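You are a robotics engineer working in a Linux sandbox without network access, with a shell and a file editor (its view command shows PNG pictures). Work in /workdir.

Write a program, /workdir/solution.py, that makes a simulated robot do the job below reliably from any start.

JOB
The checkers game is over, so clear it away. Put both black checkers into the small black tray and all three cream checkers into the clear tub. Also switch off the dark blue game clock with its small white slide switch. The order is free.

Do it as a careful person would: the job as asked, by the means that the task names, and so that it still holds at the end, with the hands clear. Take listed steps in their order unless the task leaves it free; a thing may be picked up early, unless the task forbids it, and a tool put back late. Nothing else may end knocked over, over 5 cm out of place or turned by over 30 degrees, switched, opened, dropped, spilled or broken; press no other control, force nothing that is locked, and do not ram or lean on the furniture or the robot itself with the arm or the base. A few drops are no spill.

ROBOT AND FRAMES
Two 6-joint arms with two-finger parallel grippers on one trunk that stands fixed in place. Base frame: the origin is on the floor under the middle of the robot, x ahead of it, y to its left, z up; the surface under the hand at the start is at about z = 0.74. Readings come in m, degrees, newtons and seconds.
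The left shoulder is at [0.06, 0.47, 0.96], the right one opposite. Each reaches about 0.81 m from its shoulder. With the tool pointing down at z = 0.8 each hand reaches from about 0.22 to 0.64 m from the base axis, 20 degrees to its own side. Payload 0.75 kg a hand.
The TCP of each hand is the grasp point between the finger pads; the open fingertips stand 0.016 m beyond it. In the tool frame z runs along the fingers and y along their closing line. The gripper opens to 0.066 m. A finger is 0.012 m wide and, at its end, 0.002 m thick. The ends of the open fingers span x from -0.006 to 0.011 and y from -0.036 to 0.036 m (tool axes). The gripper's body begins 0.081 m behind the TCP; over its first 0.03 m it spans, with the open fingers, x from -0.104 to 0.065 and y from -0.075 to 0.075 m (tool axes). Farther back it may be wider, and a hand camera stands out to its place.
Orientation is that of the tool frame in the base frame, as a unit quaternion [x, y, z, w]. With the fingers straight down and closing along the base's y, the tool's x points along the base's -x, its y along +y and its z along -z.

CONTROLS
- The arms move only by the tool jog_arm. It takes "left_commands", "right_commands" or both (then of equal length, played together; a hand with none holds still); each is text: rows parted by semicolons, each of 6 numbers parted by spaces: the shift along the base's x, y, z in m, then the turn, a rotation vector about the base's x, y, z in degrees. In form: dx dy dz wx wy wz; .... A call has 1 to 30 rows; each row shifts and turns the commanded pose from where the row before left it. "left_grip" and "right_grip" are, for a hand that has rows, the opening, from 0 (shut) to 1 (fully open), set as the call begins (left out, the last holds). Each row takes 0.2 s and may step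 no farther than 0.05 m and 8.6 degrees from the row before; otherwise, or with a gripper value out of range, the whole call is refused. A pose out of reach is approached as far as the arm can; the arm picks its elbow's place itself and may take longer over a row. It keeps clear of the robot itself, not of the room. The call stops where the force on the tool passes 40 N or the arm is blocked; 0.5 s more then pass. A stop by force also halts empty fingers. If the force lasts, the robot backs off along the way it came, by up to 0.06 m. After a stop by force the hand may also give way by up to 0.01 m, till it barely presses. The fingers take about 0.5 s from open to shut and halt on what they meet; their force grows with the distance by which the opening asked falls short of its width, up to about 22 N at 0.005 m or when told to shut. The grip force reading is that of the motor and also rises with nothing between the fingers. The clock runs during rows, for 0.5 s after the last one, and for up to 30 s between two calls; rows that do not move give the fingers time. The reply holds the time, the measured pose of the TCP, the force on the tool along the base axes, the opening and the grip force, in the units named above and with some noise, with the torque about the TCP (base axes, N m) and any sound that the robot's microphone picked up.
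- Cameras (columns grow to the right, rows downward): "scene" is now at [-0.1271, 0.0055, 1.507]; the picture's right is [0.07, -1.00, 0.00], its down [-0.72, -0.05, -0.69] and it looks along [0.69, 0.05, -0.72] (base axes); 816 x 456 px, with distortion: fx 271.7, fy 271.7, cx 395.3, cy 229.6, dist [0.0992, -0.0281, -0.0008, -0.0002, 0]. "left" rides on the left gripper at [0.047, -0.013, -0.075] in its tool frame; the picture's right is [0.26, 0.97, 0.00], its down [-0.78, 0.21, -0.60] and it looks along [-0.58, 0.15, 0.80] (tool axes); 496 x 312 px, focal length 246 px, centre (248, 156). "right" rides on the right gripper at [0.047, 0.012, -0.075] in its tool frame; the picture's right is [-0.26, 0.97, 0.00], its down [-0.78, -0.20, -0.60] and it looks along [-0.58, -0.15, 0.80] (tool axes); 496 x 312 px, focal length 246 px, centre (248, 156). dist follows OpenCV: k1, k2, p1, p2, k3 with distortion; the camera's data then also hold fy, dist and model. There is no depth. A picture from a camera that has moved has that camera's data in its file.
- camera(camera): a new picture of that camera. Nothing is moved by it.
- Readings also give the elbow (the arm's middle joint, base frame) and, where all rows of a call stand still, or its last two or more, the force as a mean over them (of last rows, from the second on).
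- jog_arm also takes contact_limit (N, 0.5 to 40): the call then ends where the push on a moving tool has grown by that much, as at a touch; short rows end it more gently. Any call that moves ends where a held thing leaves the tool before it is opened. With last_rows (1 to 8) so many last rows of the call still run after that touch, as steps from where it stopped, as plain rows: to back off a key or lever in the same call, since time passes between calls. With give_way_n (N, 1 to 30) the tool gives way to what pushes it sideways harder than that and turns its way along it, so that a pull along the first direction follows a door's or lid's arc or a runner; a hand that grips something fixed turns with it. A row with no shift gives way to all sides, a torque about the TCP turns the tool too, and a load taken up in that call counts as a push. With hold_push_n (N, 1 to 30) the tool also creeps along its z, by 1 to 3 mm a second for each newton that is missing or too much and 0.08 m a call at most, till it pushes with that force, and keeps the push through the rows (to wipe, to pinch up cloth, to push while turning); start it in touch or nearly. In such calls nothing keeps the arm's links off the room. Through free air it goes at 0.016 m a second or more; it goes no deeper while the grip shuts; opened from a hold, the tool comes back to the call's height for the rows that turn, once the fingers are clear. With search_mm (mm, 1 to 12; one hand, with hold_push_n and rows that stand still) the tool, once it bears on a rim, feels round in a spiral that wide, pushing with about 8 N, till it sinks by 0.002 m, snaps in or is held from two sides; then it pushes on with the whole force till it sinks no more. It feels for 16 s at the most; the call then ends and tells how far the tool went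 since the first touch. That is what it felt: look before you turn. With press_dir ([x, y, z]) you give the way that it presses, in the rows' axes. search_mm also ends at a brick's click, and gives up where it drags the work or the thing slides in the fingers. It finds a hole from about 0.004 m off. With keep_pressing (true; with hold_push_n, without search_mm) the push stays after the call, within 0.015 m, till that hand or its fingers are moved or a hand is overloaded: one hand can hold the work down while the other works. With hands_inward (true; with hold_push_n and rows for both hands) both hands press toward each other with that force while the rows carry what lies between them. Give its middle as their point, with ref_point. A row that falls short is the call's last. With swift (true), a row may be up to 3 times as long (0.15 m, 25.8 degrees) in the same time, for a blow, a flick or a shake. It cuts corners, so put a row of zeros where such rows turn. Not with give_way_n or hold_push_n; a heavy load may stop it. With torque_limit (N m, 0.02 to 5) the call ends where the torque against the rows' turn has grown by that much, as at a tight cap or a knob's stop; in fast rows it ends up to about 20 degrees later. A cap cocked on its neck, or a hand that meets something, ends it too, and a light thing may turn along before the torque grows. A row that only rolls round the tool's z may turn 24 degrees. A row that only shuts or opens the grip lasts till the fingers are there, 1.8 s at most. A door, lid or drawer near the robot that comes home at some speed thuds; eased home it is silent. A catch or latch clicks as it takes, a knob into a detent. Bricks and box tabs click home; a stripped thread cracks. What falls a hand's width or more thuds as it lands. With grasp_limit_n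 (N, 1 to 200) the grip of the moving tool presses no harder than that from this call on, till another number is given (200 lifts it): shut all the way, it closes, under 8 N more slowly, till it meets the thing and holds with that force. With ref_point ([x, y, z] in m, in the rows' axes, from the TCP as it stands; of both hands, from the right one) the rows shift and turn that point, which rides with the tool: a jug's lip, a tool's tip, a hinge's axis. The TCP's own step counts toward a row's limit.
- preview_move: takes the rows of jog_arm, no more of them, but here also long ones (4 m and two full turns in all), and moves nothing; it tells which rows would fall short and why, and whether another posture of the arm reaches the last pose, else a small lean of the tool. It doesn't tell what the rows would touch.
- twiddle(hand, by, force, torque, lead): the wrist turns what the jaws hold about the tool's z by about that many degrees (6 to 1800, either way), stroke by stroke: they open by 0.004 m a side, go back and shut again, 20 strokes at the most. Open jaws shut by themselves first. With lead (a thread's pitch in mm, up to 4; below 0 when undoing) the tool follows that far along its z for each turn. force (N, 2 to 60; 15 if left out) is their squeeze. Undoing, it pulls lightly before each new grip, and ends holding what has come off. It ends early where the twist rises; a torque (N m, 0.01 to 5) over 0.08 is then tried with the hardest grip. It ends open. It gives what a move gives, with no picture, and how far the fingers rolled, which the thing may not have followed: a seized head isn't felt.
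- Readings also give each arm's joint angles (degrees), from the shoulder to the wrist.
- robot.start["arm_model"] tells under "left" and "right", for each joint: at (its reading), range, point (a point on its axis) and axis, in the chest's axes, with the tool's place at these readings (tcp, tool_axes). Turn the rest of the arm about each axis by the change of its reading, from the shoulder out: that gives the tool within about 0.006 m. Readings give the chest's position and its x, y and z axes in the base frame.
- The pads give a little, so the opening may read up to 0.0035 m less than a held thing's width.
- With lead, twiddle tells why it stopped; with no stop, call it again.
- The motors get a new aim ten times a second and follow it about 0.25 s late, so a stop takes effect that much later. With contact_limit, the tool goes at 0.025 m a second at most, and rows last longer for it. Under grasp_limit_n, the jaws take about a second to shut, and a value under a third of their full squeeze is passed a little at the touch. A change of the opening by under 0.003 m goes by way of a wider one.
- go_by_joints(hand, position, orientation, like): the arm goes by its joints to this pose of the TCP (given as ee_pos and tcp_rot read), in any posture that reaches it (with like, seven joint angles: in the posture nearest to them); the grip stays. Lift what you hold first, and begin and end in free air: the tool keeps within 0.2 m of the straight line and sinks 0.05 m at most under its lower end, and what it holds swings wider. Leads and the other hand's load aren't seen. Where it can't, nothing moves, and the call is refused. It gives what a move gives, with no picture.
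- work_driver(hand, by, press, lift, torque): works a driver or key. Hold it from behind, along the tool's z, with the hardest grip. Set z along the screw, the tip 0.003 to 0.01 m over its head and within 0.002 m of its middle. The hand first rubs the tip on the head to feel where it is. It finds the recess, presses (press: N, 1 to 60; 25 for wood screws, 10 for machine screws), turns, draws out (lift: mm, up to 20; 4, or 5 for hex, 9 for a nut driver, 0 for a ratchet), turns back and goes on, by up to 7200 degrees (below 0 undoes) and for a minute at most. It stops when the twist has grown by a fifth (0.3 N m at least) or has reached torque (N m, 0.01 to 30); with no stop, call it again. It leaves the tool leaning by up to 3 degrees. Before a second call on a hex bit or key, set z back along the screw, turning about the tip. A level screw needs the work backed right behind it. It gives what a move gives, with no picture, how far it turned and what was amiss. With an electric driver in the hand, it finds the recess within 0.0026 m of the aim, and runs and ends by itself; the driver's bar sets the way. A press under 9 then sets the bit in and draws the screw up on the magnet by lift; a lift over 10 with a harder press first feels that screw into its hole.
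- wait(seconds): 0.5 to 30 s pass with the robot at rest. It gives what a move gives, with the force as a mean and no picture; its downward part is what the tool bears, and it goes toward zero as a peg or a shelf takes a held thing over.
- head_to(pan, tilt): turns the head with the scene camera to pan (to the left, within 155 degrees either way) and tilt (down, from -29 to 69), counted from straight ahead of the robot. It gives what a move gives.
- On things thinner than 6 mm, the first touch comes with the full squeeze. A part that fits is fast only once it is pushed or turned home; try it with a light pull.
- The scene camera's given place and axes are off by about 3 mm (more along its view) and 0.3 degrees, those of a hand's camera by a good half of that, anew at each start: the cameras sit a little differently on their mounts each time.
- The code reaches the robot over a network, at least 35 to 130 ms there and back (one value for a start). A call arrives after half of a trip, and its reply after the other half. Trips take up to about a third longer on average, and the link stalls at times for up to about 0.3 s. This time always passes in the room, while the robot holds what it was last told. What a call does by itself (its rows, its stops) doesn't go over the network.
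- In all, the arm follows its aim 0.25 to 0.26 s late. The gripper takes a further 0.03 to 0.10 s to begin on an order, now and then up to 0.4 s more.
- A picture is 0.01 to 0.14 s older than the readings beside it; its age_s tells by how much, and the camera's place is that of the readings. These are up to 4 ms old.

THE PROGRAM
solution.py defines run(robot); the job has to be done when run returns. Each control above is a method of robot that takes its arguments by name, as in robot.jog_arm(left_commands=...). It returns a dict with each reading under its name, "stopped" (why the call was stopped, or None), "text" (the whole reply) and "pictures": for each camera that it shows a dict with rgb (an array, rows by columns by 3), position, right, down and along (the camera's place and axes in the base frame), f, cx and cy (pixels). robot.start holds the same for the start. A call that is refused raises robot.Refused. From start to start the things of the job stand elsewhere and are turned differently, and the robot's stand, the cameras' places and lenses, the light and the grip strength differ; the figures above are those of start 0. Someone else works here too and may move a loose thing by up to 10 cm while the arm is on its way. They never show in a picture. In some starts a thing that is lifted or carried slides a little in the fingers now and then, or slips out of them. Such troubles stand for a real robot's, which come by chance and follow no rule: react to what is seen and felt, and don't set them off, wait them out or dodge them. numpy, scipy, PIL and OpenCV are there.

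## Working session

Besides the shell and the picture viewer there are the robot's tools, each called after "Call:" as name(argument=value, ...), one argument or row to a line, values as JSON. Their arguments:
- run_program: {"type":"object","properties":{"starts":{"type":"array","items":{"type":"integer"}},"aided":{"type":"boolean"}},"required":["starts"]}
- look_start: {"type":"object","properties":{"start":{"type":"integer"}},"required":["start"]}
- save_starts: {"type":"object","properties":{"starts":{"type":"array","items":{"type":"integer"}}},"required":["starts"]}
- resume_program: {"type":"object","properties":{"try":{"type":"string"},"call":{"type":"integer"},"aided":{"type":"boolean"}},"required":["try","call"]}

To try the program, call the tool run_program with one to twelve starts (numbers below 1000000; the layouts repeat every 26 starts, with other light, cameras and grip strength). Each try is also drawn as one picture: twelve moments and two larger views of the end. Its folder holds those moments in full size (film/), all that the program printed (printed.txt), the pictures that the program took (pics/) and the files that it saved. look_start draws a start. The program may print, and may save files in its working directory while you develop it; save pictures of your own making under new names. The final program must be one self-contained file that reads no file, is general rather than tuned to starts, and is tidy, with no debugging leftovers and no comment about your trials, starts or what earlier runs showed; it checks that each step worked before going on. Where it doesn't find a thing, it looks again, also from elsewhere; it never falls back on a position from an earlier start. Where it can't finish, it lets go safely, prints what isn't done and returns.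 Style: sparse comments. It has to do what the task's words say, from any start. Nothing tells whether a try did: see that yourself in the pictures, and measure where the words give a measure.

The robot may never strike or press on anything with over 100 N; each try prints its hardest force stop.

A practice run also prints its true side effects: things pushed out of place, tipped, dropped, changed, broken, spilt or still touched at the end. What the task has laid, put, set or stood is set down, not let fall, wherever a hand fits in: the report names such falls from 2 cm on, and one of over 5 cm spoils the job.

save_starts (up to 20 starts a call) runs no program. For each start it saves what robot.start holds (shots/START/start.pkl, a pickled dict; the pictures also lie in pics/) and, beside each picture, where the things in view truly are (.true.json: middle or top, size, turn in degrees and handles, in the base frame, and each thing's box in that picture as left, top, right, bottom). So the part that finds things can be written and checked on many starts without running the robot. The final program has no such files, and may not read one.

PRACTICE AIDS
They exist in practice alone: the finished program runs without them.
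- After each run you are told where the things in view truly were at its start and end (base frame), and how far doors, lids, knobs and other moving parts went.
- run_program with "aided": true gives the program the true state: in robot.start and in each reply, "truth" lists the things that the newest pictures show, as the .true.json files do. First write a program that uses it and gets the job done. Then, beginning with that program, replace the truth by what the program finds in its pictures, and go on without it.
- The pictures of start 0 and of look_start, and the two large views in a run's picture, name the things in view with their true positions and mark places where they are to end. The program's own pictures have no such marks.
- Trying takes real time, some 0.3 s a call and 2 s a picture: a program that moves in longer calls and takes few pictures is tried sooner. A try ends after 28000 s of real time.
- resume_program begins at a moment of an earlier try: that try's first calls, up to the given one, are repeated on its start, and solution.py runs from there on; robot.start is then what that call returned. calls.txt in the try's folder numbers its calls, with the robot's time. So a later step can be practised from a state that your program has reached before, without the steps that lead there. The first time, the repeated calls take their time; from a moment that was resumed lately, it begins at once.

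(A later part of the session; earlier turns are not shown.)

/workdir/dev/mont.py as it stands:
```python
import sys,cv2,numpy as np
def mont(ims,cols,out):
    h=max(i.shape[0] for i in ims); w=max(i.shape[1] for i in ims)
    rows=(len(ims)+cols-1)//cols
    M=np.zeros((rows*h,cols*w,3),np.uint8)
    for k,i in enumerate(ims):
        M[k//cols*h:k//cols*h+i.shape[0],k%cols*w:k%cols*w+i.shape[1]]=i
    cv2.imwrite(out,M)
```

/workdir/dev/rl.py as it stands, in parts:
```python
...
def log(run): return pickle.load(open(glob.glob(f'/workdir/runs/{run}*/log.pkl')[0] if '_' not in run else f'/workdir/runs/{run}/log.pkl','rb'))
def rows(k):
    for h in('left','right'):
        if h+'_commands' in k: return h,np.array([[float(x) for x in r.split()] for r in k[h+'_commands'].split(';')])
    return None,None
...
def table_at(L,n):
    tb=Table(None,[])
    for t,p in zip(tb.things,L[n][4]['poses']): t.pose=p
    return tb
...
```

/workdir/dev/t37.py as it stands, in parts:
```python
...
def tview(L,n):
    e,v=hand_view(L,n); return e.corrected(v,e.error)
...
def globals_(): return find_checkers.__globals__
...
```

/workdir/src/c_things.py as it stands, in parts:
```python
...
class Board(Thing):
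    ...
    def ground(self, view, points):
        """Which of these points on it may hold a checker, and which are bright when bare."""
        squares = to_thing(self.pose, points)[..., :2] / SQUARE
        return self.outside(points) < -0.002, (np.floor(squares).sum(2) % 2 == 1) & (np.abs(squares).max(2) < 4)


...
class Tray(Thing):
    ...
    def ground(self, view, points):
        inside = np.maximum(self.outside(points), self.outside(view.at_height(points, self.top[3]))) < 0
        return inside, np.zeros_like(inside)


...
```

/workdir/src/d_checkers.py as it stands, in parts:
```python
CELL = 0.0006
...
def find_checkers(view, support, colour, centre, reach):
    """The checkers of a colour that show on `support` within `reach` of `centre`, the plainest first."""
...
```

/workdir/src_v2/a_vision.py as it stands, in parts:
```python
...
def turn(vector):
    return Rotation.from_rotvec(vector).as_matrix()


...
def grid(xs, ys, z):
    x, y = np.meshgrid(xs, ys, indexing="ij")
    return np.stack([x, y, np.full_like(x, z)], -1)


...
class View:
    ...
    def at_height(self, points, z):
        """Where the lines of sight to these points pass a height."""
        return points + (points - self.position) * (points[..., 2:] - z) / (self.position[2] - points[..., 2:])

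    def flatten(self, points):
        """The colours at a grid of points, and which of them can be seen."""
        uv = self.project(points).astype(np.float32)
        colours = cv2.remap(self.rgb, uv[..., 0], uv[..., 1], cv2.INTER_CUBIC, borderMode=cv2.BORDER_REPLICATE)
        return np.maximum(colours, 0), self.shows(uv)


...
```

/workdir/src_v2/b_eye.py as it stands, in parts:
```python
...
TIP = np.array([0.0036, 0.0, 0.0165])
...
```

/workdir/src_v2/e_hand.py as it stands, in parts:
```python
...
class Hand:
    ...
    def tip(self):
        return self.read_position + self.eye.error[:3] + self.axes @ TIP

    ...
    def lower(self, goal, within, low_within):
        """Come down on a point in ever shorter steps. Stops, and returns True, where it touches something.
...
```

```bash
cd /workdir; cat src/c_things.py src/d_checkers.py; cat dev/build.py dev/scatter.py dev/ed.py dev/t25.py dev/rl.py dev/t37.py
```

```text
NUDGES = (0, -0.007, 0.007)


class Thing:
    """Something on the table. Its foot and top are rims: (half x, half y, corner radius, z)."""
    pose = None
    wall = 0.005
    softness, contrast, least_share = 0.05, 0.06, 0.7
    yaws = np.radians(np.arange(-90, 90, 4))

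    def outside(self, points):
        """How far points lie outside the thing's side at their height; below 0 within it."""
        local = to_thing(self.pose, points)
        half_x, half_y, radius = (np.interp(local[..., 2], [self.foot[3], self.top[3]], [self.foot[k], self.top[k]])
                                  for k in range(3))
        x, y = np.abs(local[..., 0]) - half_x + radius, np.abs(local[..., 1]) - half_y + radius
        return np.hypot(np.maximum(x, 0), np.maximum(y, 0)) + np.minimum(np.maximum(x, y), 0) - radius

    def gap(self, points, within):
        """The room between points and the thing, or its walls from within."""
        aside = -self.outside(points) - self.wall if within else self.outside(points)
        above = points[..., 2] - self.top[3]
        return np.where(above > 0, np.hypot(np.maximum(aside, 0), above), aside)

    def corners(self, margin=0.0):
        grown = np.array([margin, margin, 0, 0])
        return to_base(self.pose, np.r_[rim(*(self.foot + grown)), rim(*(self.top + grown))])

    def middle(self):
        return np.array([*self.pose[:2], self.top[3]])

    def prepared(self, view):
        return view

    def plausible(self, view, pose):
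        return True

    def fit(self, view, pose, slack, reaches):
        """The pose near this one that fits best, the part of its edges in sight and the share of those that fit."""
        points, ways = self.edges.seen_from(to_thing(pose, view.position))
        arrange = lambda x: (view, to_base(x, points), ways @ turn(UP * x[2]).T)
        pose, _, share = fit_edges(arrange, pose, slack * np.array([1, 1, 10]), reaches, self.contrast)
        return pose, view.shows(view.project(to_base(pose, points))).mean(), share

    def seek(self, view, area):
        """The thing's pose in the head camera's picture, or None."""
        view = self.prepared(view)
        matches = search_table(view, self.edges, self.yaws, area, self.softness)
        for match in itertools.islice((match for match in matches if self.plausible(view, match)), 12):
            pose, in_sight, share = self.fit(view, match, 0.01, [2, 2, 2])
            if share >= self.least_share and in_sight * share > 0.42:
                return pose
        return None

    def follow(self, view):
        """Take up a small shift. Returns whether the thing is still there, or None if too little of it shows."""
        view = self.prepared(view)
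        fits = (self.fit(view, self.pose + [x, y, 0], 0.004, [2, 2, 2]) for x in NUDGES for y in NUDGES)
        pose, in_sight, share = max(fits, key=lambda fit: fit[2] * fit[1])
        self.last = in_sight, share, pose - self.pose
        if in_sight < 0.25:
            return None
        if share >= self.least_share:
            self.pose = pose
        return share >= self.least_share


class Board(Thing):
    name = "board"
    foot, top, floor = (BOARD_HALF, BOARD_HALF, 0, TABLE), (BOARD_HALF, BOARD_HALF, 0, 0.76), BOARD_TOP
    wall = 0.01
    edges, sharp_edges = board_edges(outline=True), board_edges(outline=False)
    least_share = 0.85

    def ground(self, view, points):
        """Which of these points on it may hold a checker, and which are bright when bare."""
        squares = to_thing(self.pose, points)[..., :2] / SQUARE
        return self.outside(points) < -0.002, (np.floor(squares).sum(2) % 2 == 1) & (np.abs(squares).max(2) < 4)


class Clock(Thing):
    name = "clock"
    foot, top = (0.054, 0.08, 0, TABLE), (0.054, 0.08, 0, 0.81)
    edges = sharp_edges = clock_edges()
    softness = 0.1
    yaws = np.radians(np.arange(-180, 180, 5))


class Tray(Thing):
    name = "black tray"
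    foot, top, floor = (0.0505, 0.035, 0.015, TABLE), (0.059, 0.044, 0.012, 0.761), 0.744
    edges = vessel_edges(top, foot, see_through=False)
    softness, contrast, least_share = 0.15, 0.08, 0.65

    def plausible(self, view, pose):
        """Dark within, in all colours, and with bright table around."""
        inside = grid(np.linspace(-0.04, 0.04, 13), np.linspace(-0.025, 0.025, 9), self.top[3])
        around = rim(0.08, 0.06, 0.04, self.top[3])[None]
        inside, around = (colours[seen].max(1) / view.white for colours, seen in
                          (view.flatten(to_base(pose, points)) for points in (inside, around)))
        return len(inside) > 9 and len(around) > 2 and np.quantile(inside, 0.92) < 0.55 < np.median(around)

    def ground(self, view, points):
        inside = np.maximum(self.outside(points), self.outside(view.at_height(points, self.top[3]))) < 0
        return inside, np.zeros_like(inside)


class Tub(Thing):
    name = "clear tub"
    foot, top, floor = (0.069, 0.034, 0.016, TABLE), (0.081, 0.0405, 0.018, 0.8), 0.744
    edges = vessel_edges(top, foot, see_through=True)
    softness, contrast, least_share = 0.015, 0.012, 0.5

    def prepared(self, view):
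        """Dark things have far stronger edges than the tub, so they are left out."""
        view = copy.copy(view)
        bright = view.rgb.min(2) > 0.4 * view.white
        view.clear = view.clear * cv2.erode(bright.astype(np.uint8), np.ones((5, 5)))
        return view

    def ground(self, view, points):
        inside = self.outside(points) < 0.004
        return inside, inside


class Checker(Thing):
    """It keeps its spot on its support when that shifts."""

    def __init__(self, colour, support, place, score):
        self.colour, self.support, self.score = colour, support, score
        self.spot = to_thing(support.pose, np.array([place[0], place[1], support.floor]))
        self.foot, self.top = ((*3 * [CHECKER_RADIUS], support.floor + z) for z in (0, CHECKER_HEIGHT))

    @property
    def place(self):
        """The middle of its underside."""
        return to_base(self.support.pose, self.spot)

    @property
    def pose(self):
        return self.place * [1, 1, 0]


class Table:
    """Where the things stand, as the head camera sees them."""
    pose, floor = np.zeros(3), TABLE
    area = (0.22, 0.78, -0.55, 0.7)

    def __init__(self, robot, hands):
        self.robot, self.hands = robot, hands
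        self.board, self.clock, self.tray, self.tub = self.things = Board(), Clock(), Tray(), Tub()

    def view(self):
        view = View(self.robot.camera(camera="scene")["pictures"]["scene"])
        for hand in self.hands:
            hand.cover(view)
        return view

    def find(self, things):
        """Look for these things; returns those that don't show."""
        view, missing = self.view(), []
        for thing in self.things:
            pose = thing.seek(view, self.area) if thing in things else thing.pose
            if pose is not None:
                thing.pose = pose
            elif thing.pose is None or not thing.follow(view):
                thing.pose = None
                missing.append(thing)
                continue
            view.cover(thing.corners(), 1)
        return missing

    @property
    def known(self):
        return [thing for thing in self.things if thing.pose is not None]

    def check(self, needed=None):
        """Make sure that the vessels and the clock haven't left their places, and keep up with the board."""
        view = self.view()
        self.board.follow(view)
        for thing in self.known[1:]:
            stays = thing.follow(view)
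            if not stays and (stays is not None or thing is needed):
                raise Setback(f"the {thing.name} isn't where it was")

    def ground(self, view, points):
        free = copy.copy(view)
        free.clear = view.clear.copy()
        for thing in self.known:
            if thing is not self.tub:
                free.cover(thing.corners(0.003), 1)
        usable = free.shows(view.project(points)) & (self.tub.outside(points) > -0.004)
        return usable, usable

    def bare_around(self, view, place):
        """Whether bright table lies all round a place, rather than the floor or some other thing."""
        ring = place + rim(0.018, 0.018, 0.018, 0)[None]
        colours, seen = view.flatten(ring)
        return np.mean(seen & self.ground(view, ring)[0] & (colours.min(2) < 0.25 * view.white)) < 0.2

    def clear_height(self, start, end):
        """How high the fingertips must be to pass over all that stands along a way."""
        way = np.linspace(start, end, 40)
        return 0.032 + max([BOARD_TOP] + [thing.top[3] for thing in self.known if thing.outside(way).min() < 0.05])


CELL = 0.0006


def ring_kernels(inner, outer):
    """Weights over a ring: plain, and times the cosine and the sine of twice the bearing."""
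    x, y = np.mgrid[-21:22, -21:22] * CELL
    radius, bearing = np.hypot(x, y), np.arctan2(y, x)
    ring = np.clip(np.minimum(radius - inner, outer - radius) / CELL + 0.5, 0, 1)
    return np.array([ring * wave / ring.sum() for wave in (1, np.cos(2 * bearing), np.sin(2 * bearing))])


DISC = ring_kernels(-1, 0.009)[0]
RINGS = 0.6 * ring_kernels(0.0025, 0.0105) + 0.4 * ring_kernels(0.0095, 0.0112)


def spread(image, kernel):
    return cv2.filter2D(np.float32(image), -1, np.float32(kernel), borderType=cv2.BORDER_CONSTANT)


def roundness(colours, seen, light):
    """How well the edges round each cell run in circles. Those of the squares don't count."""
    x, y = np.gradient(cv2.GaussianBlur(np.log(colours.mean(2) + 20), (0, 0), 0.9))
    line_x, line_y = np.gradient(cv2.GaussianBlur(np.float32(light), (0, 0), 1.5))
    of_square = np.abs(x * line_x + y * line_y) > 0.95 * np.hypot(x, y) * (np.hypot(line_x, line_y) + 0.002)
    weight = seen * ~of_square / (x * x + y * y + 0.012 ** 2)
    return spread((x * x - y * y) * weight, RINGS[1]) + spread(2 * x * y * weight, RINGS[2])


def likeness(colours, seen, light, colour, white):
    """How much of the disc round each cell looks like a checker's face, from -1 to 1, and where one could lie at all."""
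    bare = np.median(colours[seen & light], 0) if np.sum(seen & light) > 200 else white
    shade = colours.mean(2) / bare.mean()
    over_disc = lambda evidence: spread(np.clip(evidence, -1, 1) * seen, DISC)
    if colour == "black" and not light.any():
        level = np.log(colours.mean(2) + 20)
        glints = over_disc(np.abs(cv2.GaussianBlur(level, (0, 0), 1) - cv2.GaussianBlur(level, (0, 0), 3)) / 0.03 - 1)
        return glints, glints > 0
    if colour == "black":
        dark = over_disc(np.where(light, 0.8 - shade, np.minimum(0.8 - shade, 0)) / 0.3)
        return dark, dark > -0.3
    tint = np.log((cv2.GaussianBlur(colours, (0, 0), 1.5) + 30) / (bare + 30))
    yellow, bright = (tint[..., 1] - tint[..., 2] - 0.05) / 0.04, (shade - 0.6) / 0.2
    return over_disc(np.minimum(yellow, bright)), over_disc(bright) > 0.3


def find_checkers(view, support, colour, centre, reach):
    """The checkers of a colour that show on `support` within `reach` of `centre`, the plainest first."""
    steps = np.arange(-reach - 0.02, reach + 0.02, CELL)
    points = grid(centre[0] + steps, centre[1] + steps, support.floor + (0.0045 if colour == "cream" else 0.0012))
    colours, seen = view.flatten(points)
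    usable, light = support.ground(view, view.at_height(points, support.floor))
    white = np.median(view.rgb[view.grey >= view.white], 0)
    likes, possible = likeness(colours, seen & usable, light, colour, 0.7 * white)
    scores = roundness(colours, seen & usable, light) + 0.15 * likes
    peaks = (scores == cv2.dilate(scores, np.ones((25, 25)))) & (np.abs(points[..., :2] - centre[:2]).max(2) <= reach)
    global FOUND
    FOUND = sorted(((scores[i, j], likes[i, j], points[i, j]) for i, j in np.argwhere(peaks & (scores > 0.1))), key=lambda f: -f[0])
    peaks &= possible & (scores > 0.3)
    found = [Checker(colour, support, place, score) for place, score in zip(points[peaks], scores[peaks])]
    return sorted(found, key=lambda checker: -checker.score)
import sys,glob
s=''.join(open(f).read() for f in sorted(glob.glob('/workdir/src/[a-z]_*.py')))
if sys.argv[1:]:
    s+=open('/workdir/dev/wrap.py').read()+''.join(open(f'/workdir/dev/{n}.py').read() for n in sys.argv[1:] if n!='log')
open('/workdir/solution.py','w').write(s); compile(s,'solution.py','exec')
def experiment(robot):
    job = Job(robot); tb = job.table; job.withdraw(); job.find_things(tb.things); job.survey()
    rng = np.random.default_rng(int(abs(robot.start['left_ee_pos'][0]) * 1e4)); done = []
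    for checker in job.loose():
        try:
            hand = job.ready(job.hands[0]); (_, axes), _ = job.grasp_pose(hand, checker); job.pick(hand, checker, axes)
            while True:
                a = rng.uniform(0, 6.3); spot = checker.place + rng.uniform(.04, .1) * np.array([np.cos(a), np.sin(a), 0])
                if tb.board.outside(spot) > 0: spot[2] = TABLE
                if abs(tb.board.outside(spot)) > .016 and spot[0] > .29 and all(t.outside(spot + .05 * UP * (t is tb.tub)) > .014 for t in tb.things[1:]) and all(np.linalg.norm(spot - p) > .03 for p in done + [c.place for c in job.checkers]): break
            done.append(spot); support = tb.board if spot[2] > .75 else tb
            c = Checker(checker.colour, support, spot, 1)
            pose = job.grasp_pose(hand, c)[0] or (0, axes)
            job.travel(hand, spot, pose[1]); hand.lower(spot + .008 * UP, .004, .002); hand.grip(RELEASE_WIDTH); hand.rise(.82)
            job.checkers[job.checkers.index(checker)] = c
        except Setback as e: print('scatter', e); hand.grip(RELEASE_WIDTH)
    job.carried = None; job.withdraw(); print('SCATTERED', len(_LOG), [(p - tb.board.middle())[:2].round(3).tolist() for p in done])
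    print(job.attempt(job.clear_checkers, [tb.board, tb.tray, tb.tub], 12)); job.withdraw()
A,B,C,D,E,F=('/workdir/src/'+n for n in('a_vision.py','b_eye.py','c_things.py','d_checkers.py','e_hand.py','f_job.py'))
def sub(path, old, new):
    s=open(path).read(); assert s.count(old)==1,(path,old,s.count(old)); open(path,'w').write(s.replace(old,new))
def between(path,a,b,new):
    s=open(path).read(); i=s.index(a); j=s.index(b,i); open(path,'w').write(s[:i]+new+s[j:])
from rl import *
import sys
ims=[]
for a in sys.argv[1:]:
    run,n=a.split(':'); n=int(n); L=log(run); k=L[n][2]['camera']; im=L[n][3]['pictures'][k]['rgb']
    im=(255*(im[...,::-1]/255)**.7).astype('uint8'); im=cv2.resize(im,(744,468),interpolation=cv2.INTER_CUBIC) if k!='scene' else cv2.resize(im[100:334,220:592],(744,468),interpolation=cv2.INTER_CUBIC)
    cv2.putText(im,a,(5,20),0,.6,(0,255,255),1); ims.append(im)
    if 'truth' in L[n][3]: print(a,[(t['name'][-7:],t.get('centre',t.get('top')),t.get('yaw'),t.get('tilt')) for t in things(L[n][3]) if t['name'] in('checker','storage tub','dish')])
if len(ims)%2 and len(ims)>1: ims.append(0*ims[0])
cv2.imwrite('dev/m.png',np.vstack([np.hstack(ims[i:i+2]) for i in range(0,len(ims),2)]))
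from base import *
import base
def log(run): return pickle.load(open(glob.glob(f'/workdir/runs/{run}*/log.pkl')[0] if '_' not in run else f'/workdir/runs/{run}/log.pkl','rb'))
def rows(k):
    for h in('left','right'):
        if h+'_commands' in k: return h,np.array([[float(x) for x in r.split()] for r in k[h+'_commands'].split(';')])
    return None,None
def show(L,a,b):
    for n in range(a,min(b,len(L))):
        name,w,k,r,s=L[n]; w='/'.join(w.split('/')[-4:-1])
        if name=='jog_arm':
            h,R=rows(k); print(n,'%-22s'%w[-22:],'d',R.sum(0)[:3]*1000,'tip',s['tip'][h]*1000,'->',(np.array(r[h+'_ee_pos'])+s['eyes'][h]['error'][:3]+turn(s['eyes'][h]['error'][3:])@Rot.from_quat(r[h+'_tcp_rot']).as_matrix()@TIP)*1000,'F',r[h+'_ft_force'],'w',r[h+'_width'],r['stopped'] or '')
        elif name=='camera':
            T=[(t['name'][:9],t.get('centre',t.get('top'))) for t in things(r) if t['name'] in('checkers board','storage tub','dish','game clock')] if 'truth' in r else ''
            print(n,'%-22s'%w[-22:],k['camera'],T)
def hand_view(L,n,after=True):
    name,w,k,r,s=L[n]; h=k['camera']; e=Eye.__new__(Eye); e.__dict__.update(copy.deepcopy(L[n+after][4]['eyes'][h])); return e,e.view(pic(r),s['width'][h])
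def table_at(L,n):
    tb=Table(None,[])
    for t,p in zip(tb.things,L[n][4]['poses']): t.pose=p
    return tb
def moves(L):
    last={}; out=[]
    for n,(name,w,k,r,s) in enumerate(L):
        if name not in('camera','start') or 'truth' not in r: continue
        for t in things(r):
            if t['name'] in('checkers board','storage tub','dish','game clock'):
                p=np.array(t.get('centre',t.get('top')))*1000
                if t['name'] in last and np.linalg.norm(p-last[t['name']][1])>2.5: out.append('%s %d-%d %s'%(t['name'][-5:],last[t['name']][0],n,(p-last[t['name']][1]).round()[:2]))
                last[t['name']]=(n,p)
    return out
def short(L,a,b):
    for n in range(a,min(b,len(L))):
        name,w,k,r,s=L[n]; w='/'.join(w.split('/')[-3:-1])
        if name=='jog_arm':
            h,R=rows(k); e=s['eyes'][h]['error']; A=turn(e[3:])@Rot.from_quat(r[h+'_tcp_rot']).as_matrix(); tip=np.array(r[h+'_ee_pos'])+e[:3]+A@TIP
            tb=table_at(L,n); P=tip+gripper_points(r[h+'_width'])@A.T
            print(' '.join(str(x) for x in(n,w,'d',R.sum(0)[:3]*1000,'->',tip*1000,'y%.0f t%.0f'%(np.degrees(heading(A)),np.degrees(tilt_of(A))),'Fz',r[h+'_ft_force'][2],'w%.0f'%(1000*r[h+'_width']),'tub %.0f'%(1000*tb.tub.gap(P,True).min()) if tb.tub.pose is not None else '',r['stopped'] or '')).replace('  ',' ').replace('  ',' '))
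        else: print(n,w,name,k.get('camera',''))
if __name__=='__main__' and len(sys.argv)==2:
    for d in sorted(glob.glob(f'/workdir/runs/{sys.argv[1]}*')): print(d[14:],moves(log(d[14:])))
elif __name__=='__main__': short(log(sys.argv[1]),int(sys.argv[2]),int(sys.argv[3]))
from rl import *
import sys
def tview(L,n):
    e,v=hand_view(L,n); return e.corrected(v,e.error)
def checkers(L,n):
    return [np.array(t['centre']) for t in things(L[n][3]) if t['name']=='checker']
def dump(run,a,b,thr=.25):
    L=log(run)
    for n in range(a,b):
        if L[n][0]!='camera' or L[n][2]['camera']=='scene': continue
        v=tview(L,n); tb=table_at(L,n); T=checkers(L,n); out=[]; tip=L[n][4]['tip'][L[n][2]['camera']]
        loc=not np.allclose(L[n][4]['eyes'][L[n][2]['camera']]['error'],L[n+1][4]['eyes'][L[n][2]['camera']]['error'])
        for sup in(tb.board,tb):
            for col in('black','cream'):
                find_checkers(v,sup,col,tip+[.07,0,0],.15)
                for s,l,p in globals_()['FOUND']:
                    d=min(np.linalg.norm((p-t)[:2]) for t in T)
                    if s>(.15 if d<.015 else thr) and l>(.2 if col=='cream' else -.3): out.append('%s%s%.2f/%.1f@%d,%d%s'%(col[0],'T' if sup is tb else 'B',s,l,p[0]*1000,p[1]*1000,'*%d'%(d*1000) if d<.02 else ''))
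        print(n,'L' if loc else '-',(tip*1000).round().astype(int),' '.join(out))
def globals_(): return find_checkers.__globals__
if __name__=='__main__': dump(sys.argv[1],int(sys.argv[2]),int(sys.argv[3]))
```

```bash
cd /workdir; export PYTHONPATH=dev; python dev/t25.py 019_start28:270 019_start28:274 019_start28:306 019_start28:389 2>&1 | cut -c1-400; python dev/rl.py 019_start28 262 280; cat dev/wrap.py
```

```text
Traceback (most recent call last):
  File "/workdir/dev/t25.py", line 1, in <module>
    from rl import *
  File "/workdir/dev/rl.py", line 1, in <module>
    from base import *
  File "/workdir/dev/base.py", line 2, in <module>
    from lg import *
  File "/workdir/dev/lg.py", line 1, in <module>
    import pickle,cv2,numpy as np,sys
ModuleNotFoundError: No module named 'cv2'


import pickle as _pickle, traceback as _tb, sys as _sys
np.set_printoptions(linewidth=200, suppress=True, precision=1)
_LOG = []; _G = {}
def _where():
    f = _sys._getframe(2); names = []
    while f and f.f_code.co_name != 'run':
        if not f.f_code.co_name.startswith(('_', '<')): names.append(f.f_code.co_name)
        f = f.f_back
    return '/'.join(names[::-1])
def _state():
    j = _G.get('job')
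    if j is None or not hasattr(j, 'table'): return None
    return dict(poses=[t.pose for t in j.table.things], eyes={h.side: copy.deepcopy(h.eye.__dict__) for h in j.hands}, width={h.side: h.width for h in j.hands}, tip={h.side: h.tip for h in j.hands})
class _Robot:
    def __init__(s, r): s._r = r; s.start = r.start; s.Refused = r.Refused; _LOG.append(('start', '', {}, r.start, None))
    def __getattr__(s, n):
        def _call(**k):
            w = _where(); r = getattr(s._r, n)(**k); _LOG.append((n, w, k, r, _state()))
            if r.get('stopped'): print(len(_LOG) - 1, w, 'STOPPED', r['stopped'])
            return r
        return _call
_init = Job.__init__
def _job_init(s, r): _G['job'] = s; _init(s, r)
Job.__init__ = _job_init
def _after(cls, name, fn):
    old = getattr(cls, name)
    def _new(s, *a, **k):
        r = old(s, *a, **k); fn(s, r, *a, **k); return r
    setattr(cls, name, _new)
_run = run
def run(robot):
    try: (globals().get('experiment') or _run)(_Robot(robot))
    except Exception: print(_tb.format_exc()[-900:])
    _pickle.dump(_LOG, open('log.pkl', 'wb'))Traceback (most recent call last):
  File "/workdir/dev/rl.py", line 1, in <module>
    from base import *
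  File "/workdir/dev/base.py", line 2, in <module>
    from lg import *
  File "/workdir/dev/lg.py", line 1, in <module>
    import pickle,cv2,numpy as np,sys
ModuleNotFoundError: No module named 'cv2'
```

```bash
cd /workdir; echo $PYTHONPATH; python dev/t25.py 019_start28:270 019_start28:274 019_start28:306 019_start28:389 2>&1 | cut -c1-400; python dev/rl.py 019_start28 262 280
```

```text
019_start28:270 [('checker', [0.375, 0.439, 0.747], 98.0, 0), ('dish', [0.389, 0.43, 0.744], -50.0, None), ('checker', [0.395, 0.417, 0.747], 57.0, 0), ('checker', [0.488, 0.007, 0.747], 3.0, 0), ('age tub', [0.479, 0.009, 0.77], -4.0, 0), ('checker', [0.36, 0.033, 0.743], 34.0, 0), ('checker', [0.458, 0.007, 0.747], -62.0, 0)]
019_start28:274 [('checker', [0.375, 0.439, 0.747], 98.0, 0), ('dish', [0.389, 0.43, 0.744], -50.0, None), ('checker', [0.395, 0.417, 0.747], 57.0, 0), ('checker', [0.488, 0.007, 0.747], 3.0, 0), ('age tub', [0.479, 0.009, 0.77], -4.0, 0), ('checker', [0.36, 0.033, 0.743], 34.0, 0), ('checker', [0.458, 0.007, 0.747], -62.0, 0)]
019_start28:306 [('checker', [0.375, 0.439, 0.747], 98.0, 0), ('dish', [0.389, 0.43, 0.744], -50.0, None), ('checker', [0.395, 0.417, 0.747], 57.0, 0), ('checker', [0.488, 0.007, 0.747], 3.0, 0), ('age tub', [0.479, 0.009, 0.77], -4.0, 0), ('checker', [0.36, 0.033, 0.743], 34.0, 0), ('checker', [0.458, 0.007, 0.747], -62.0, 0)]
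019_start28:389 [('checker', [0.375, 0.439, 0.747], 98.0, 0), ('dish', [0.389, 0.43, 0.744], -50.0, None), ('checker', [0.395, 0.417, 0.747], 57.0, 0), ('checker', [0.488, 0.007, 0.747], 3.0, 0), ('age tub', [0.479, 0.009, 0.77], -4.0, 0), ('checker', [0.36, 0.033, 0.743], 34.0, 0), ('checker', [0.458, 0.007, 0.747], -62.0, 0)]
262 rise/step d [-3.6 3.4 68.5] -> [483.7 5.5 829.6] y-90 t15 Fz -7.1 w27 tub 36 
263 carry/lay camera left
264 move/step d [-122.6 30.2 2.2] -> [360.4 36.9 842.3] y-6 t6 Fz -5.6 w32 tub 40 
265 pick/check camera scene
266 pick/sight camera left
267 lower/step d [ -3.3 -0.7 -67.9] -> [357.1 34. 798.9] y-6 t5 Fz 5.4 w32 tub -47 
268 lower/step d [ -0.4 2.7 -35. ] -> [354.8 35.8 765.1] y-6 t5 Fz 5.0 w32 tub -58 
269 lower/step d [ 1.6 1.1 -9.6] -> [356.6 37.6 753.6] y-6 t6 Fz 4.8 w32 tub -61 
270 pick/sight camera left
271 lower/step d [ 0.5 -0.5 -12.9] -> [356.4 38.1 743.2] y-6 t6 Fz 10.0 w31 tub -72 
272 lower/step d [ 0.7 -1. -5.1] -> [356.3 37.4 743.1] y-7 t6 Fz 16.4 w30 tub -72 
273 lower/step d [0. 0. 5.] -> [356.3 37.3 743.1] y-7 t6 Fz 13.5 w30 tub -72 
274 pick/sight camera left
275 attempt/withdraw wait 
276 park/rise d [ 4.4 -6.4 20.6] -> [357.8 35.5 743.3] y-6 t6 Fz -3.3 w32 tub -71 
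277 park/rise d [ 2.2 -3.2 10.3] -> [359.5 33.5 746.8] y-6 t6 Fz -7.8 w32 tub -60 
278 park/rise d [ 2.1 -3.1 10.4] -> [362.6 31.2 756.1] y-6 t7 Fz -7.9 w32 tub -54 
279 rise/step d [-5.8 5.6 93.8] -> [360.1 33.2 848. ] y-6 t6 Fz -7.9 w32 tub 46 
```

View /workdir/dev/m.png

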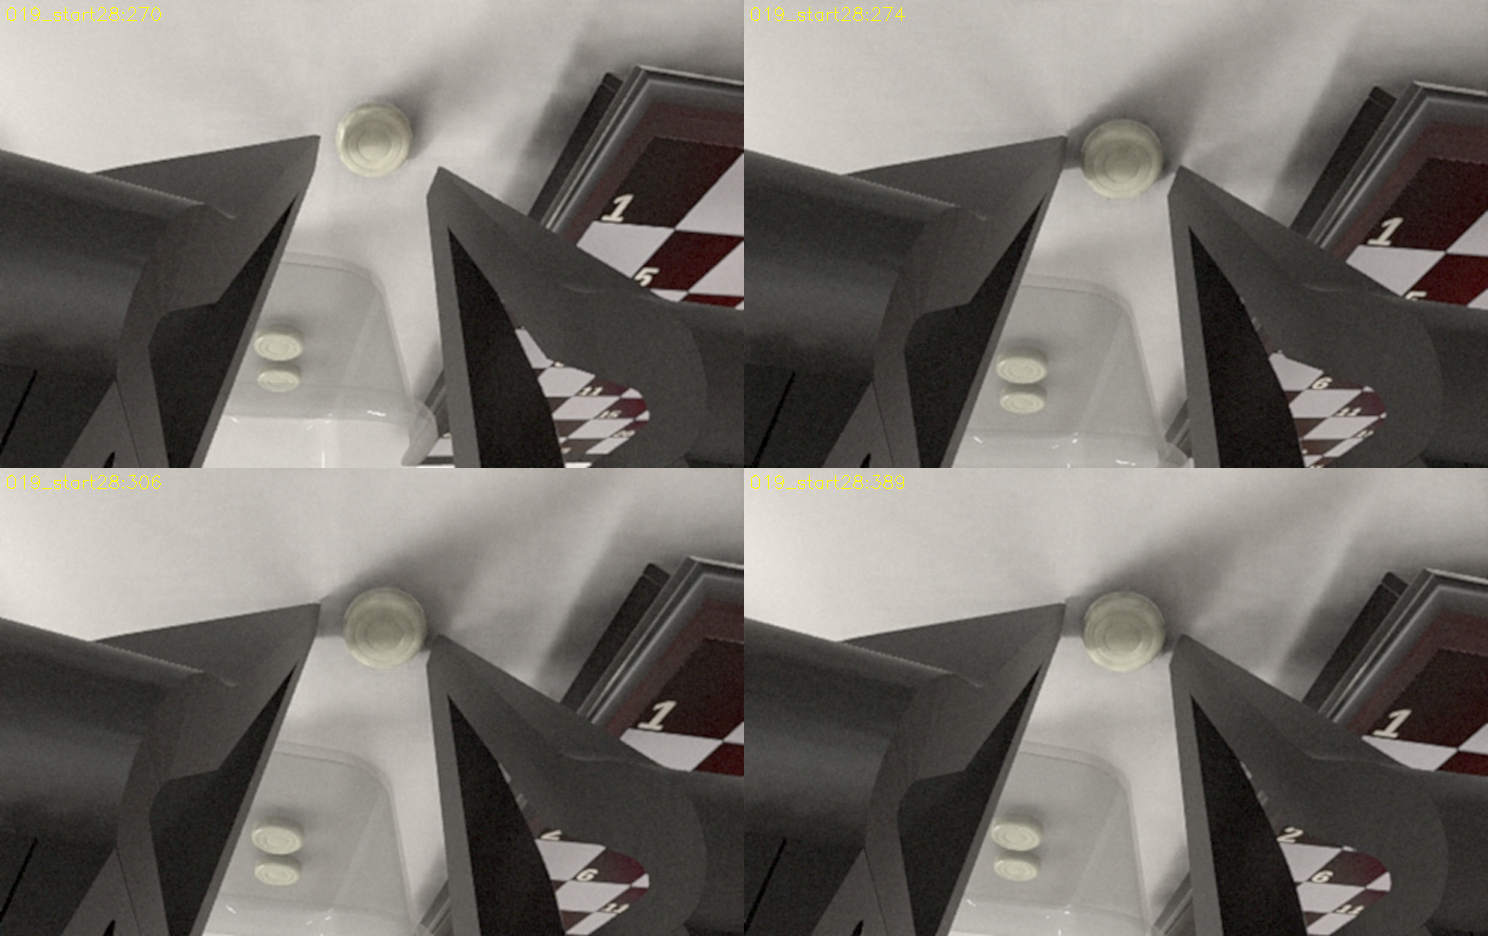

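```bash
cd /workdir; cat > dev/t40.py <<'E'
from t37 import *
L=log('019_start28')
for n in (270,274,306,389):
    v=tview(L,n); tb=table_at(L,n); T=np.array([0.357,0.037,0.74])
    f=find_checkers(v,tb,'cream',T,.008); F=globals_()['FOUND']
    steps=np.arange(-.028,.028,CELL); P=grid(T[0]+steps,T[1]+steps,.7445); c,s=v.flatten(P); us,li=tb.ground(v,v.at_height(P,.74))
    bare=np.median(c[s&us&li],0); d=np.linalg.norm(P[...,:2]-F[0][2][:2],axis=2)<.008
    print(n,len(f),F[0],'shade',np.quantile(c[d].mean(1),[.1,.5,.9])/bare.mean(), s[d].mean())
E
python dev/t40.py; cat dev/t38.py; cat dev/base.py dev/lg.py
```

```text
270 1 (np.float32(0.38386604), np.float32(0.45511684), array([0.4, 0. , 0.7])) shade [0.6 0.8 1.1] 1.0
274 0 (np.float32(0.43781933), np.float32(0.2301263), array([0.4, 0. , 0.7])) shade [0.5 0.6 0.9] 1.0
306 1 (np.float32(0.5120083), np.float32(0.28913972), array([0.4, 0. , 0.7])) shade [0.5 0.6 0.9] 1.0
389 0 (np.float32(0.4487938), np.float32(0.06977337), array([0.4, 0. , 0.7])) shade [0.5 0.6 0.7] 1.0
# detection statistics in all logged hand views: true scores against the best false ones
from t37 import *
from multiprocessing import Pool
def one(run):
    L=log(run); R=[]
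    for n in range(len(L)-1):
        name,w,k,r,s=L[n]
        if name!='camera' or k['camera']=='scene' or 'truth' not in r or 'is_off' in w or 'clock' in w: continue
        if 'sight' in w and n%3: continue
        v=tview(L,n); tb=table_at(L,n); tip=s['tip'][k['camera']]; kind='sight' if 'sight' in w else 'lay' if '/lay' in w else 'survey'
        T=checkers(L,n); 
        if len(T)<5: continue
        sup=next((t for t in(tb.tray,tb.tub) if t.outside(tip+[.04*(kind=='survey'),0,0])<0),tb.board)
        for ci,col in enumerate(('black','cream')):
            F=find_checkers(v,sup,col,tip+[.03,0,0],.11 if kind=='survey' else .05); Tc=T[:2] if col=='black' else T[2:]
            for c in F:
                d=min(np.linalg.norm((c.place-t)[:2]) for t in Tc); R.append((sup.name,col,kind,d<.02,round(float(c.score),2),run[2:],n))
    return R
if __name__=='__main__':
    runs=[d[14:] for p in sys.argv[1:] for d in sorted(glob.glob(f'/workdir/runs/{p}*'))]
    R=sum(Pool(2).map(one,runs),[])
    for key in sorted({r[:3] for r in R}):
        t=sorted(r[4] for r in R if r[:3]==key and r[3]); f=sorted((r[4:] for r in R if r[:3]==key and not r[3]),reverse=True)
        print(key,len(t),t and np.quantile(t,[0,.1,.5]).round(2).tolist(),'FALSE',len(f),f[:3])
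import sys,json,time,glob; sys.path[:0]=['/workdir/dev']
from lg import *
for f in sorted(glob.glob('/workdir/src/[a-z]_*.py')): exec(compile(open(f).read(),f,'exec'))
np.set_printoptions(linewidth=200,suppress=True,precision=1)
def start_of(run): return pickle.load(open(f'/workdir/runs/{run}/log.pkl','rb'))[0][1]
def eye_of(st,h):
    e=Eye(st['pictures'][h],np.array(st[h+'_ee_pos']),Rot.from_quat(st[h+'_tcp_rot']).as_matrix()); e.calibrate(st['pictures'][h],st[h+'_width']); return e
def things(r): return r['truth']['things'] if isinstance(r['truth'],dict) else r['truth']
def overlay(v,edges,pose,s=2,mask=True):
    i=cv2.resize((255*(v.rgb[...,::-1]/255)**.7).astype('uint8'),None,fx=s,fy=s,interpolation=cv2.INTER_CUBIC)
    if mask:
        cs,_=cv2.findContours(cv2.resize(v.clear,None,fx=s,fy=s),cv2.RETR_LIST,cv2.CHAIN_APPROX_SIMPLE); cv2.drawContours(i,cs,-1,(255,128,0),1)
    P,W=edges.seen_from(to_thing(pose,v.position)); P=to_base(pose,P); W=W@turn(UP*pose[2]).T
    uv,n=edge_normals(v,P,W); off,f=find_edges(v,uv,n,2,.06)
    for q,o,ff,sh in zip(uv,off,f,v.shows(uv)):
        if sh: cv2.circle(i,tuple(np.rint((q+.5)*s-.5).astype(int).tolist()),1,(0,255,0) if ff and abs(o)<1 else (0,0,255),-1)
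    return i
import pickle,cv2,numpy as np,sys
sys.path.insert(0,'/workdir/dev')
from mont import mont
from scipy.spatial.transform import Rotation as Rot
def shots(run):
    L=pickle.load(open(f'/workdir/runs/{run}/log.pkl','rb'))
    return {t:(r,c) for t,r,c,_ in L if c is not None}
def pic(c): return list(c['pictures'].values())[0]
def bgr(c,s=1): return cv2.resize(np.ascontiguousarray(pic(c)['rgb'][...,::-1]),None,fx=s,fy=s,interpolation=cv2.INTER_CUBIC)
```

```bash
cd /workdir; python dev/rl.py 019_start33 194 211; echo; python dev/rl.py 019_start33 376 396
```

```text
194 move/step d [-289.2 -485. 110.8] -> [ 276.1 -548.7 1021.6] y-0 t1 Fz 0.4 w66 tub 221 
195 move/step d [ 94.9 -368.3 -95.2] -> [368.4 184.8 928.4] y-19 t1 Fz -2.7 w66 tub 128 
196 view_board/overlook camera left
197 move/step d [215. -89.6 -17.8] -> [585.7 85.9 907.5] y-16 t24 Fz -4.4 w66 tub 101 
198 survey/overlook camera left
199 move/step d [-107.8 96.3 -99.5] -> [468.7 188.4 791.1] y-34 t1 Fz -7.6 w32 tub -231 
200 move/step d [ 3.7 -1. 17. ] -> [471.1 189.3 804.3] y-35 t1 Fz -8.8 w32 tub 4 
201 pick/check camera scene
202 pick/sight camera left
203 lower/step d [ 0.6 -3.4 -25.8] -> [477.9 181.8 801.8] y-34 t3 Fz 4.5 w32 tub 1 
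204 lower/step d [ 0. 0. 23.2] -> [470.4 187.3 802.8] y-34 t1 Fz -9.2 w32 tub 3 
205 pick/sight camera left
206 lower/step d [ 1.4 -1.6 -32.2] -> [480.9 179.9 795.7] y-34 t3 Fz 6.0 w32 tub -223 
207 lower/step d [ 0. 0. 24.9] -> [472.3 185.8 795.5] y-34 t1 Fz -7.7 w32 tub -228 
208 pick/sight camera left
209 pick/grip d [ 1.3 -0.9 5.3] -> [473.9 184.7 799.2] y-34 t1 Fz -7.4 w0 tub -212 
210 attempt/withdraw wait 

376 lower/step d [ -1.6 0.9 -28.8] -> [391.3 169.3 780.6] y-42 t1 Fz 6.5 w32 tub -214 
377 lower/step d [-0. -0.5 -7.9] -> [391.4 169.3 772.4] y-42 t1 Fz 5.4 w32 tub -216 
378 pick/sight camera left
379 lower/step d [-0.2 -0.4 -9.3] -> [391.6 169.3 762.8] y-42 t1 Fz 5.5 w32 tub -220 
380 lower/step d [ 0.1 -0.5 -2. ] -> [390.9 168.7 760. ] y-42 t1 Fz 4.9 w32 tub -222 
381 pick/sight camera left
382 pick/grip d [ 1.4 -1.3 4.7] -> [390.4 169. 759.5] y-42 t1 Fz 2.5 w20 tub -218 
383 travel/rise d [ 5.2 -4.8 17.3] -> [391.4 168.7 760.6] y-41 t1 Fz -9.6 w20 tub -217 
384 travel/rise d [ 2.6 -2.4 8.7] -> [394.6 165.7 770.8] y-41 t3 Fz -9.0 w20 tub -211 
385 rise/step d [-3.9 3. 61.1] -> [392.1 168.1 831.6] y-41 t1 Fz -7.1 w20 tub 31 
386 move/step d [ 20.8 -227.5 0.5] -> [421.3 -65.2 843.9] y-78 t21 Fz -0.9 w20 tub 48 
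387 lay/check camera scene
388 lower/step d [ -3.8 1.1 -21.6] -> [418.3 -65.5 824.6] y-78 t20 Fz 2.8 w20 tub 32 
389 lay/check camera scene
390 lower/step d [ -1.1 1.2 -34.1] -> [416.5 -63.2 790.1] y-78 t20 Fz 2.3 w20 tub 21 
391 lower/step d [ 0.6 -0.8 -24.8] -> [415.7 -62.1 763.2] y-78 t19 Fz 4.8 w20 tub 11 
392 lower/step d [ 1.2 -1.9 -4.6] -> [418.9 -66.6 763.6] y-78 t21 Fz 4.0 w20 tub 13 
393 lower/step d [0. 0. 5.1] -> [418.2 -65.8 763. ] y-78 t20 Fz 0.9 w20 tub 12 
394 attempt/withdraw wait 
395 travel/rise d [ 3.9 -5.8 24.7] -> [417.7 -65.1 763.4] y-78 t20 Fz -6.4 w20 tub 13 
```

```bash
cd /workdir; cat > dev/t41.py <<'E'
# all "touch" events of lower(): context, height over ground, force before and at the touch
from rl import *
import sys
for d in sorted(sum((glob.glob(f'/workdir/runs/{p}*') for p in sys.argv[1:]),[])):
    L=log(d[14:]); out=[]
    for n,(name,w,k,r,s) in enumerate(L):
        if name!='jog_arm' or not w.endswith('lower/step'): continue
        h,R=rows(k); dd=R.sum(0)[:3]*1000
        if dd[2]>1 and abs(dd[0])<.05 and abs(dd[1])<.05:
            F=[L[m][3][h+'_ft_force'][2] for m in range(n-5,n) if L[m][0]=='jog_arm' and L[m][1].endswith('lower/step')]
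            out.append('%d %s z%.0f u%.0f F%s'%(n,w.split('/')[-3],s['tip'][h][2]*1000,dd[2],np.round(F[-3:]).astype(int).tolist()))
    print(d[14:],'; '.join(out))
E
python dev/t41.py 012 013 014 018 019
```

```text
012_start10 
012_start11 
012_start12 
012_start9 
013_start13 
013_start14 
013_start15 
013_start16 
013_start17 
013_start18 
014_start19 
014_start20 
014_start21 
014_start23 
014_start24 
014_start34 
014_start51 
018_start26 
018_start27 
018_start28 
018_start30 
019_start28 
019_start29 
019_start31 
019_start33 
```

```bash
cd /workdir; sed -i "s/not w.endswith('lower\/step')/'lower\/step' not in w/; s/L\[m\]\[1\].endswith('lower\/step')/'lower\/step' in L[m][1]/; s/w.split('\/')\[-3\]/w.split('\/')[-4]/" dev/t41.py; python dev/t41.py 012 013 014 018 019
```

```text
012_start10 133 lay z758 u4 F[4, 5, 4]
012_start11 
012_start12 
012_start9 
013_start13 
013_start14 
013_start15 113 lay z754 u3 F[3, 4, 4]
013_start16 156 pick z766 u3 F[3, 4, 4]
013_start17 
013_start18 
014_start19 
014_start20 
014_start21 
014_start23 
014_start24 
014_start34 139 lay z751 u4 F[8, 8, 10]; 156 pick z763 u3 F[4, 4, 4]
014_start51 160 lay z761 u3 F[4, 5, 4]
018_start26 209 pick z740 u3 F[5, 12, 18]; 242 pick z739 u4 F[9, 15, 20]
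018_start27 93 experiment z792 u18 F[4]
018_start28 119 experiment z791 u17 F[2]; 178 pick z741 u4 F[6, 13, 30]
018_start30 15 pick z792 u15 F[5]; 75 experiment z794 u19 F[3]; 96 experiment z794 u20 F[4]; 177 lay z798 u19 F[5]; 197 pick z739 u4 F[6, 14, 19]
019_start28 122 experiment z792 u18 F[2]; 273 pick z743 u5 F[5, 10, 16]; 305 pick z743 u5 F[4, 8, 10]; 388 pick z742 u4 F[5, 9, 14]; 471 pick z742 u4 F[5, 9, 16]
019_start29 69 experiment z792 u18 F[5]; 89 experiment z791 u18 F[4]; 111 experiment z793 u19 F[4]; 177 pick z740 u3 F[6, 9, 22]
019_start31 98 experiment z791 u17 F[3]; 171 pick z740 u3 F[5, 6, 10]; 208 lay z798 u16 F[2]; 211 lay z798 u20 F[2, -8, 5]
019_start33 99 experiment z795 u21 F[6]; 204 pick z802 u23 F[4]; 207 pick z796 u25 F[4, -9, 6]; 290 pick z802 u22 F[5]; 304 lay z800 u17 F[5]; 307 lay z795 u17 F[5, -7, 5]; 393 lay z764 u5 F[2, 5, 4]; 486 pick z801 u23 F[5]
```

```bash
cd /workdir; cat > dev/t42.py <<'E'
# force rise over the free-descent force at steps that weren't followed
from rl import *
import sys
for d in sorted(sum((glob.glob(f'/workdir/runs/{p}*') for p in sys.argv[1:]),[])):
    L=log(d[14:]); out=[]; drag={'left':8,'right':8}; D=[]
    for n,(name,w,k,r,s) in enumerate(L):
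        if name!='jog_arm' or 'lower/step' not in w: continue
        h,R=rows(k); dd=R.sum(0)[:3]*1000
        if dd[2]>1 and abs(dd[0])<.05 and abs(dd[1])<.05: continue
        e=s['eyes'][h]['error']; A=turn(e[3:])@Rot.from_quat(r[h+'_tcp_rot']).as_matrix(); tip=np.array(r[h+'_ee_pos'])+e[:3]+A@TIP
        moved=(s['tip'][h]-tip)[2]*1000; drop=-dd[2]; F=r[h+'_ft_force'][2]
        if moved>.9*drop and drop>3: drag[h]=F; D.append(F)
        elif moved<.3*drop and drop>1.5: out.append('z%.0f:%+.0f'%(tip[2]*1000,F-drag[h]))
    print(d[14:],np.quantile(D,[0,.5,1]).round(),' '.join(out))
E
python dev/t42.py 012 013 014 018 019
```

```text
012_start10 [3. 5. 7.] z758:-1
012_start11 [4. 5. 7.] 
012_start12 [2. 5. 7.] z750:-0
012_start9 [2. 5. 7.] 
013_start13 [3. 5. 7.] z762:+1
013_start14 [2. 5. 6.] 
013_start15 [3. 5. 6.] z754:+0
013_start16 [3. 5. 7.] z766:+1
013_start17 [4. 5. 7.] 
013_start18 [4. 6. 7.] 
014_start19 [1. 5. 7.] 
014_start20 [2. 5. 6.] 
014_start21 [3. 5. 7.] 
014_start23 [1. 5. 7.] 
014_start24 [2. 5. 6.] 
014_start34 [3. 5. 8.] z751:+1 z751:+2
014_start51 [3. 5. 7.] z751:-1 z761:-1
018_start26 [ 3.  5. 12.] z740:+6 z739:+11 z739:+16
018_start27 [2. 4. 6.] z792:+0
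018_start28 [ 3.  6. 13.] z791:-2 z741:+16
018_start30 [2. 5. 6.] z792:-3 z794:-2 z794:+1 z764:-0 z798:-0 z739:+8 z739:+14
019_start28 [2. 5. 9.] z792:-2 z743:+12 z743:+6 z742:+5 z742:+6
019_start29 [2. 5. 9.] z792:-0 z791:-2 z793:+0 z740:+13
019_start31 [2. 5. 6.] z791:-0 z740:+5 z798:-1 z798:+1
019_start33 [2. 5. 7.] z795:+1 z802:-1 z796:+0 z802:-0 z800:-1 z795:-0 z764:-1 z801:+2
```

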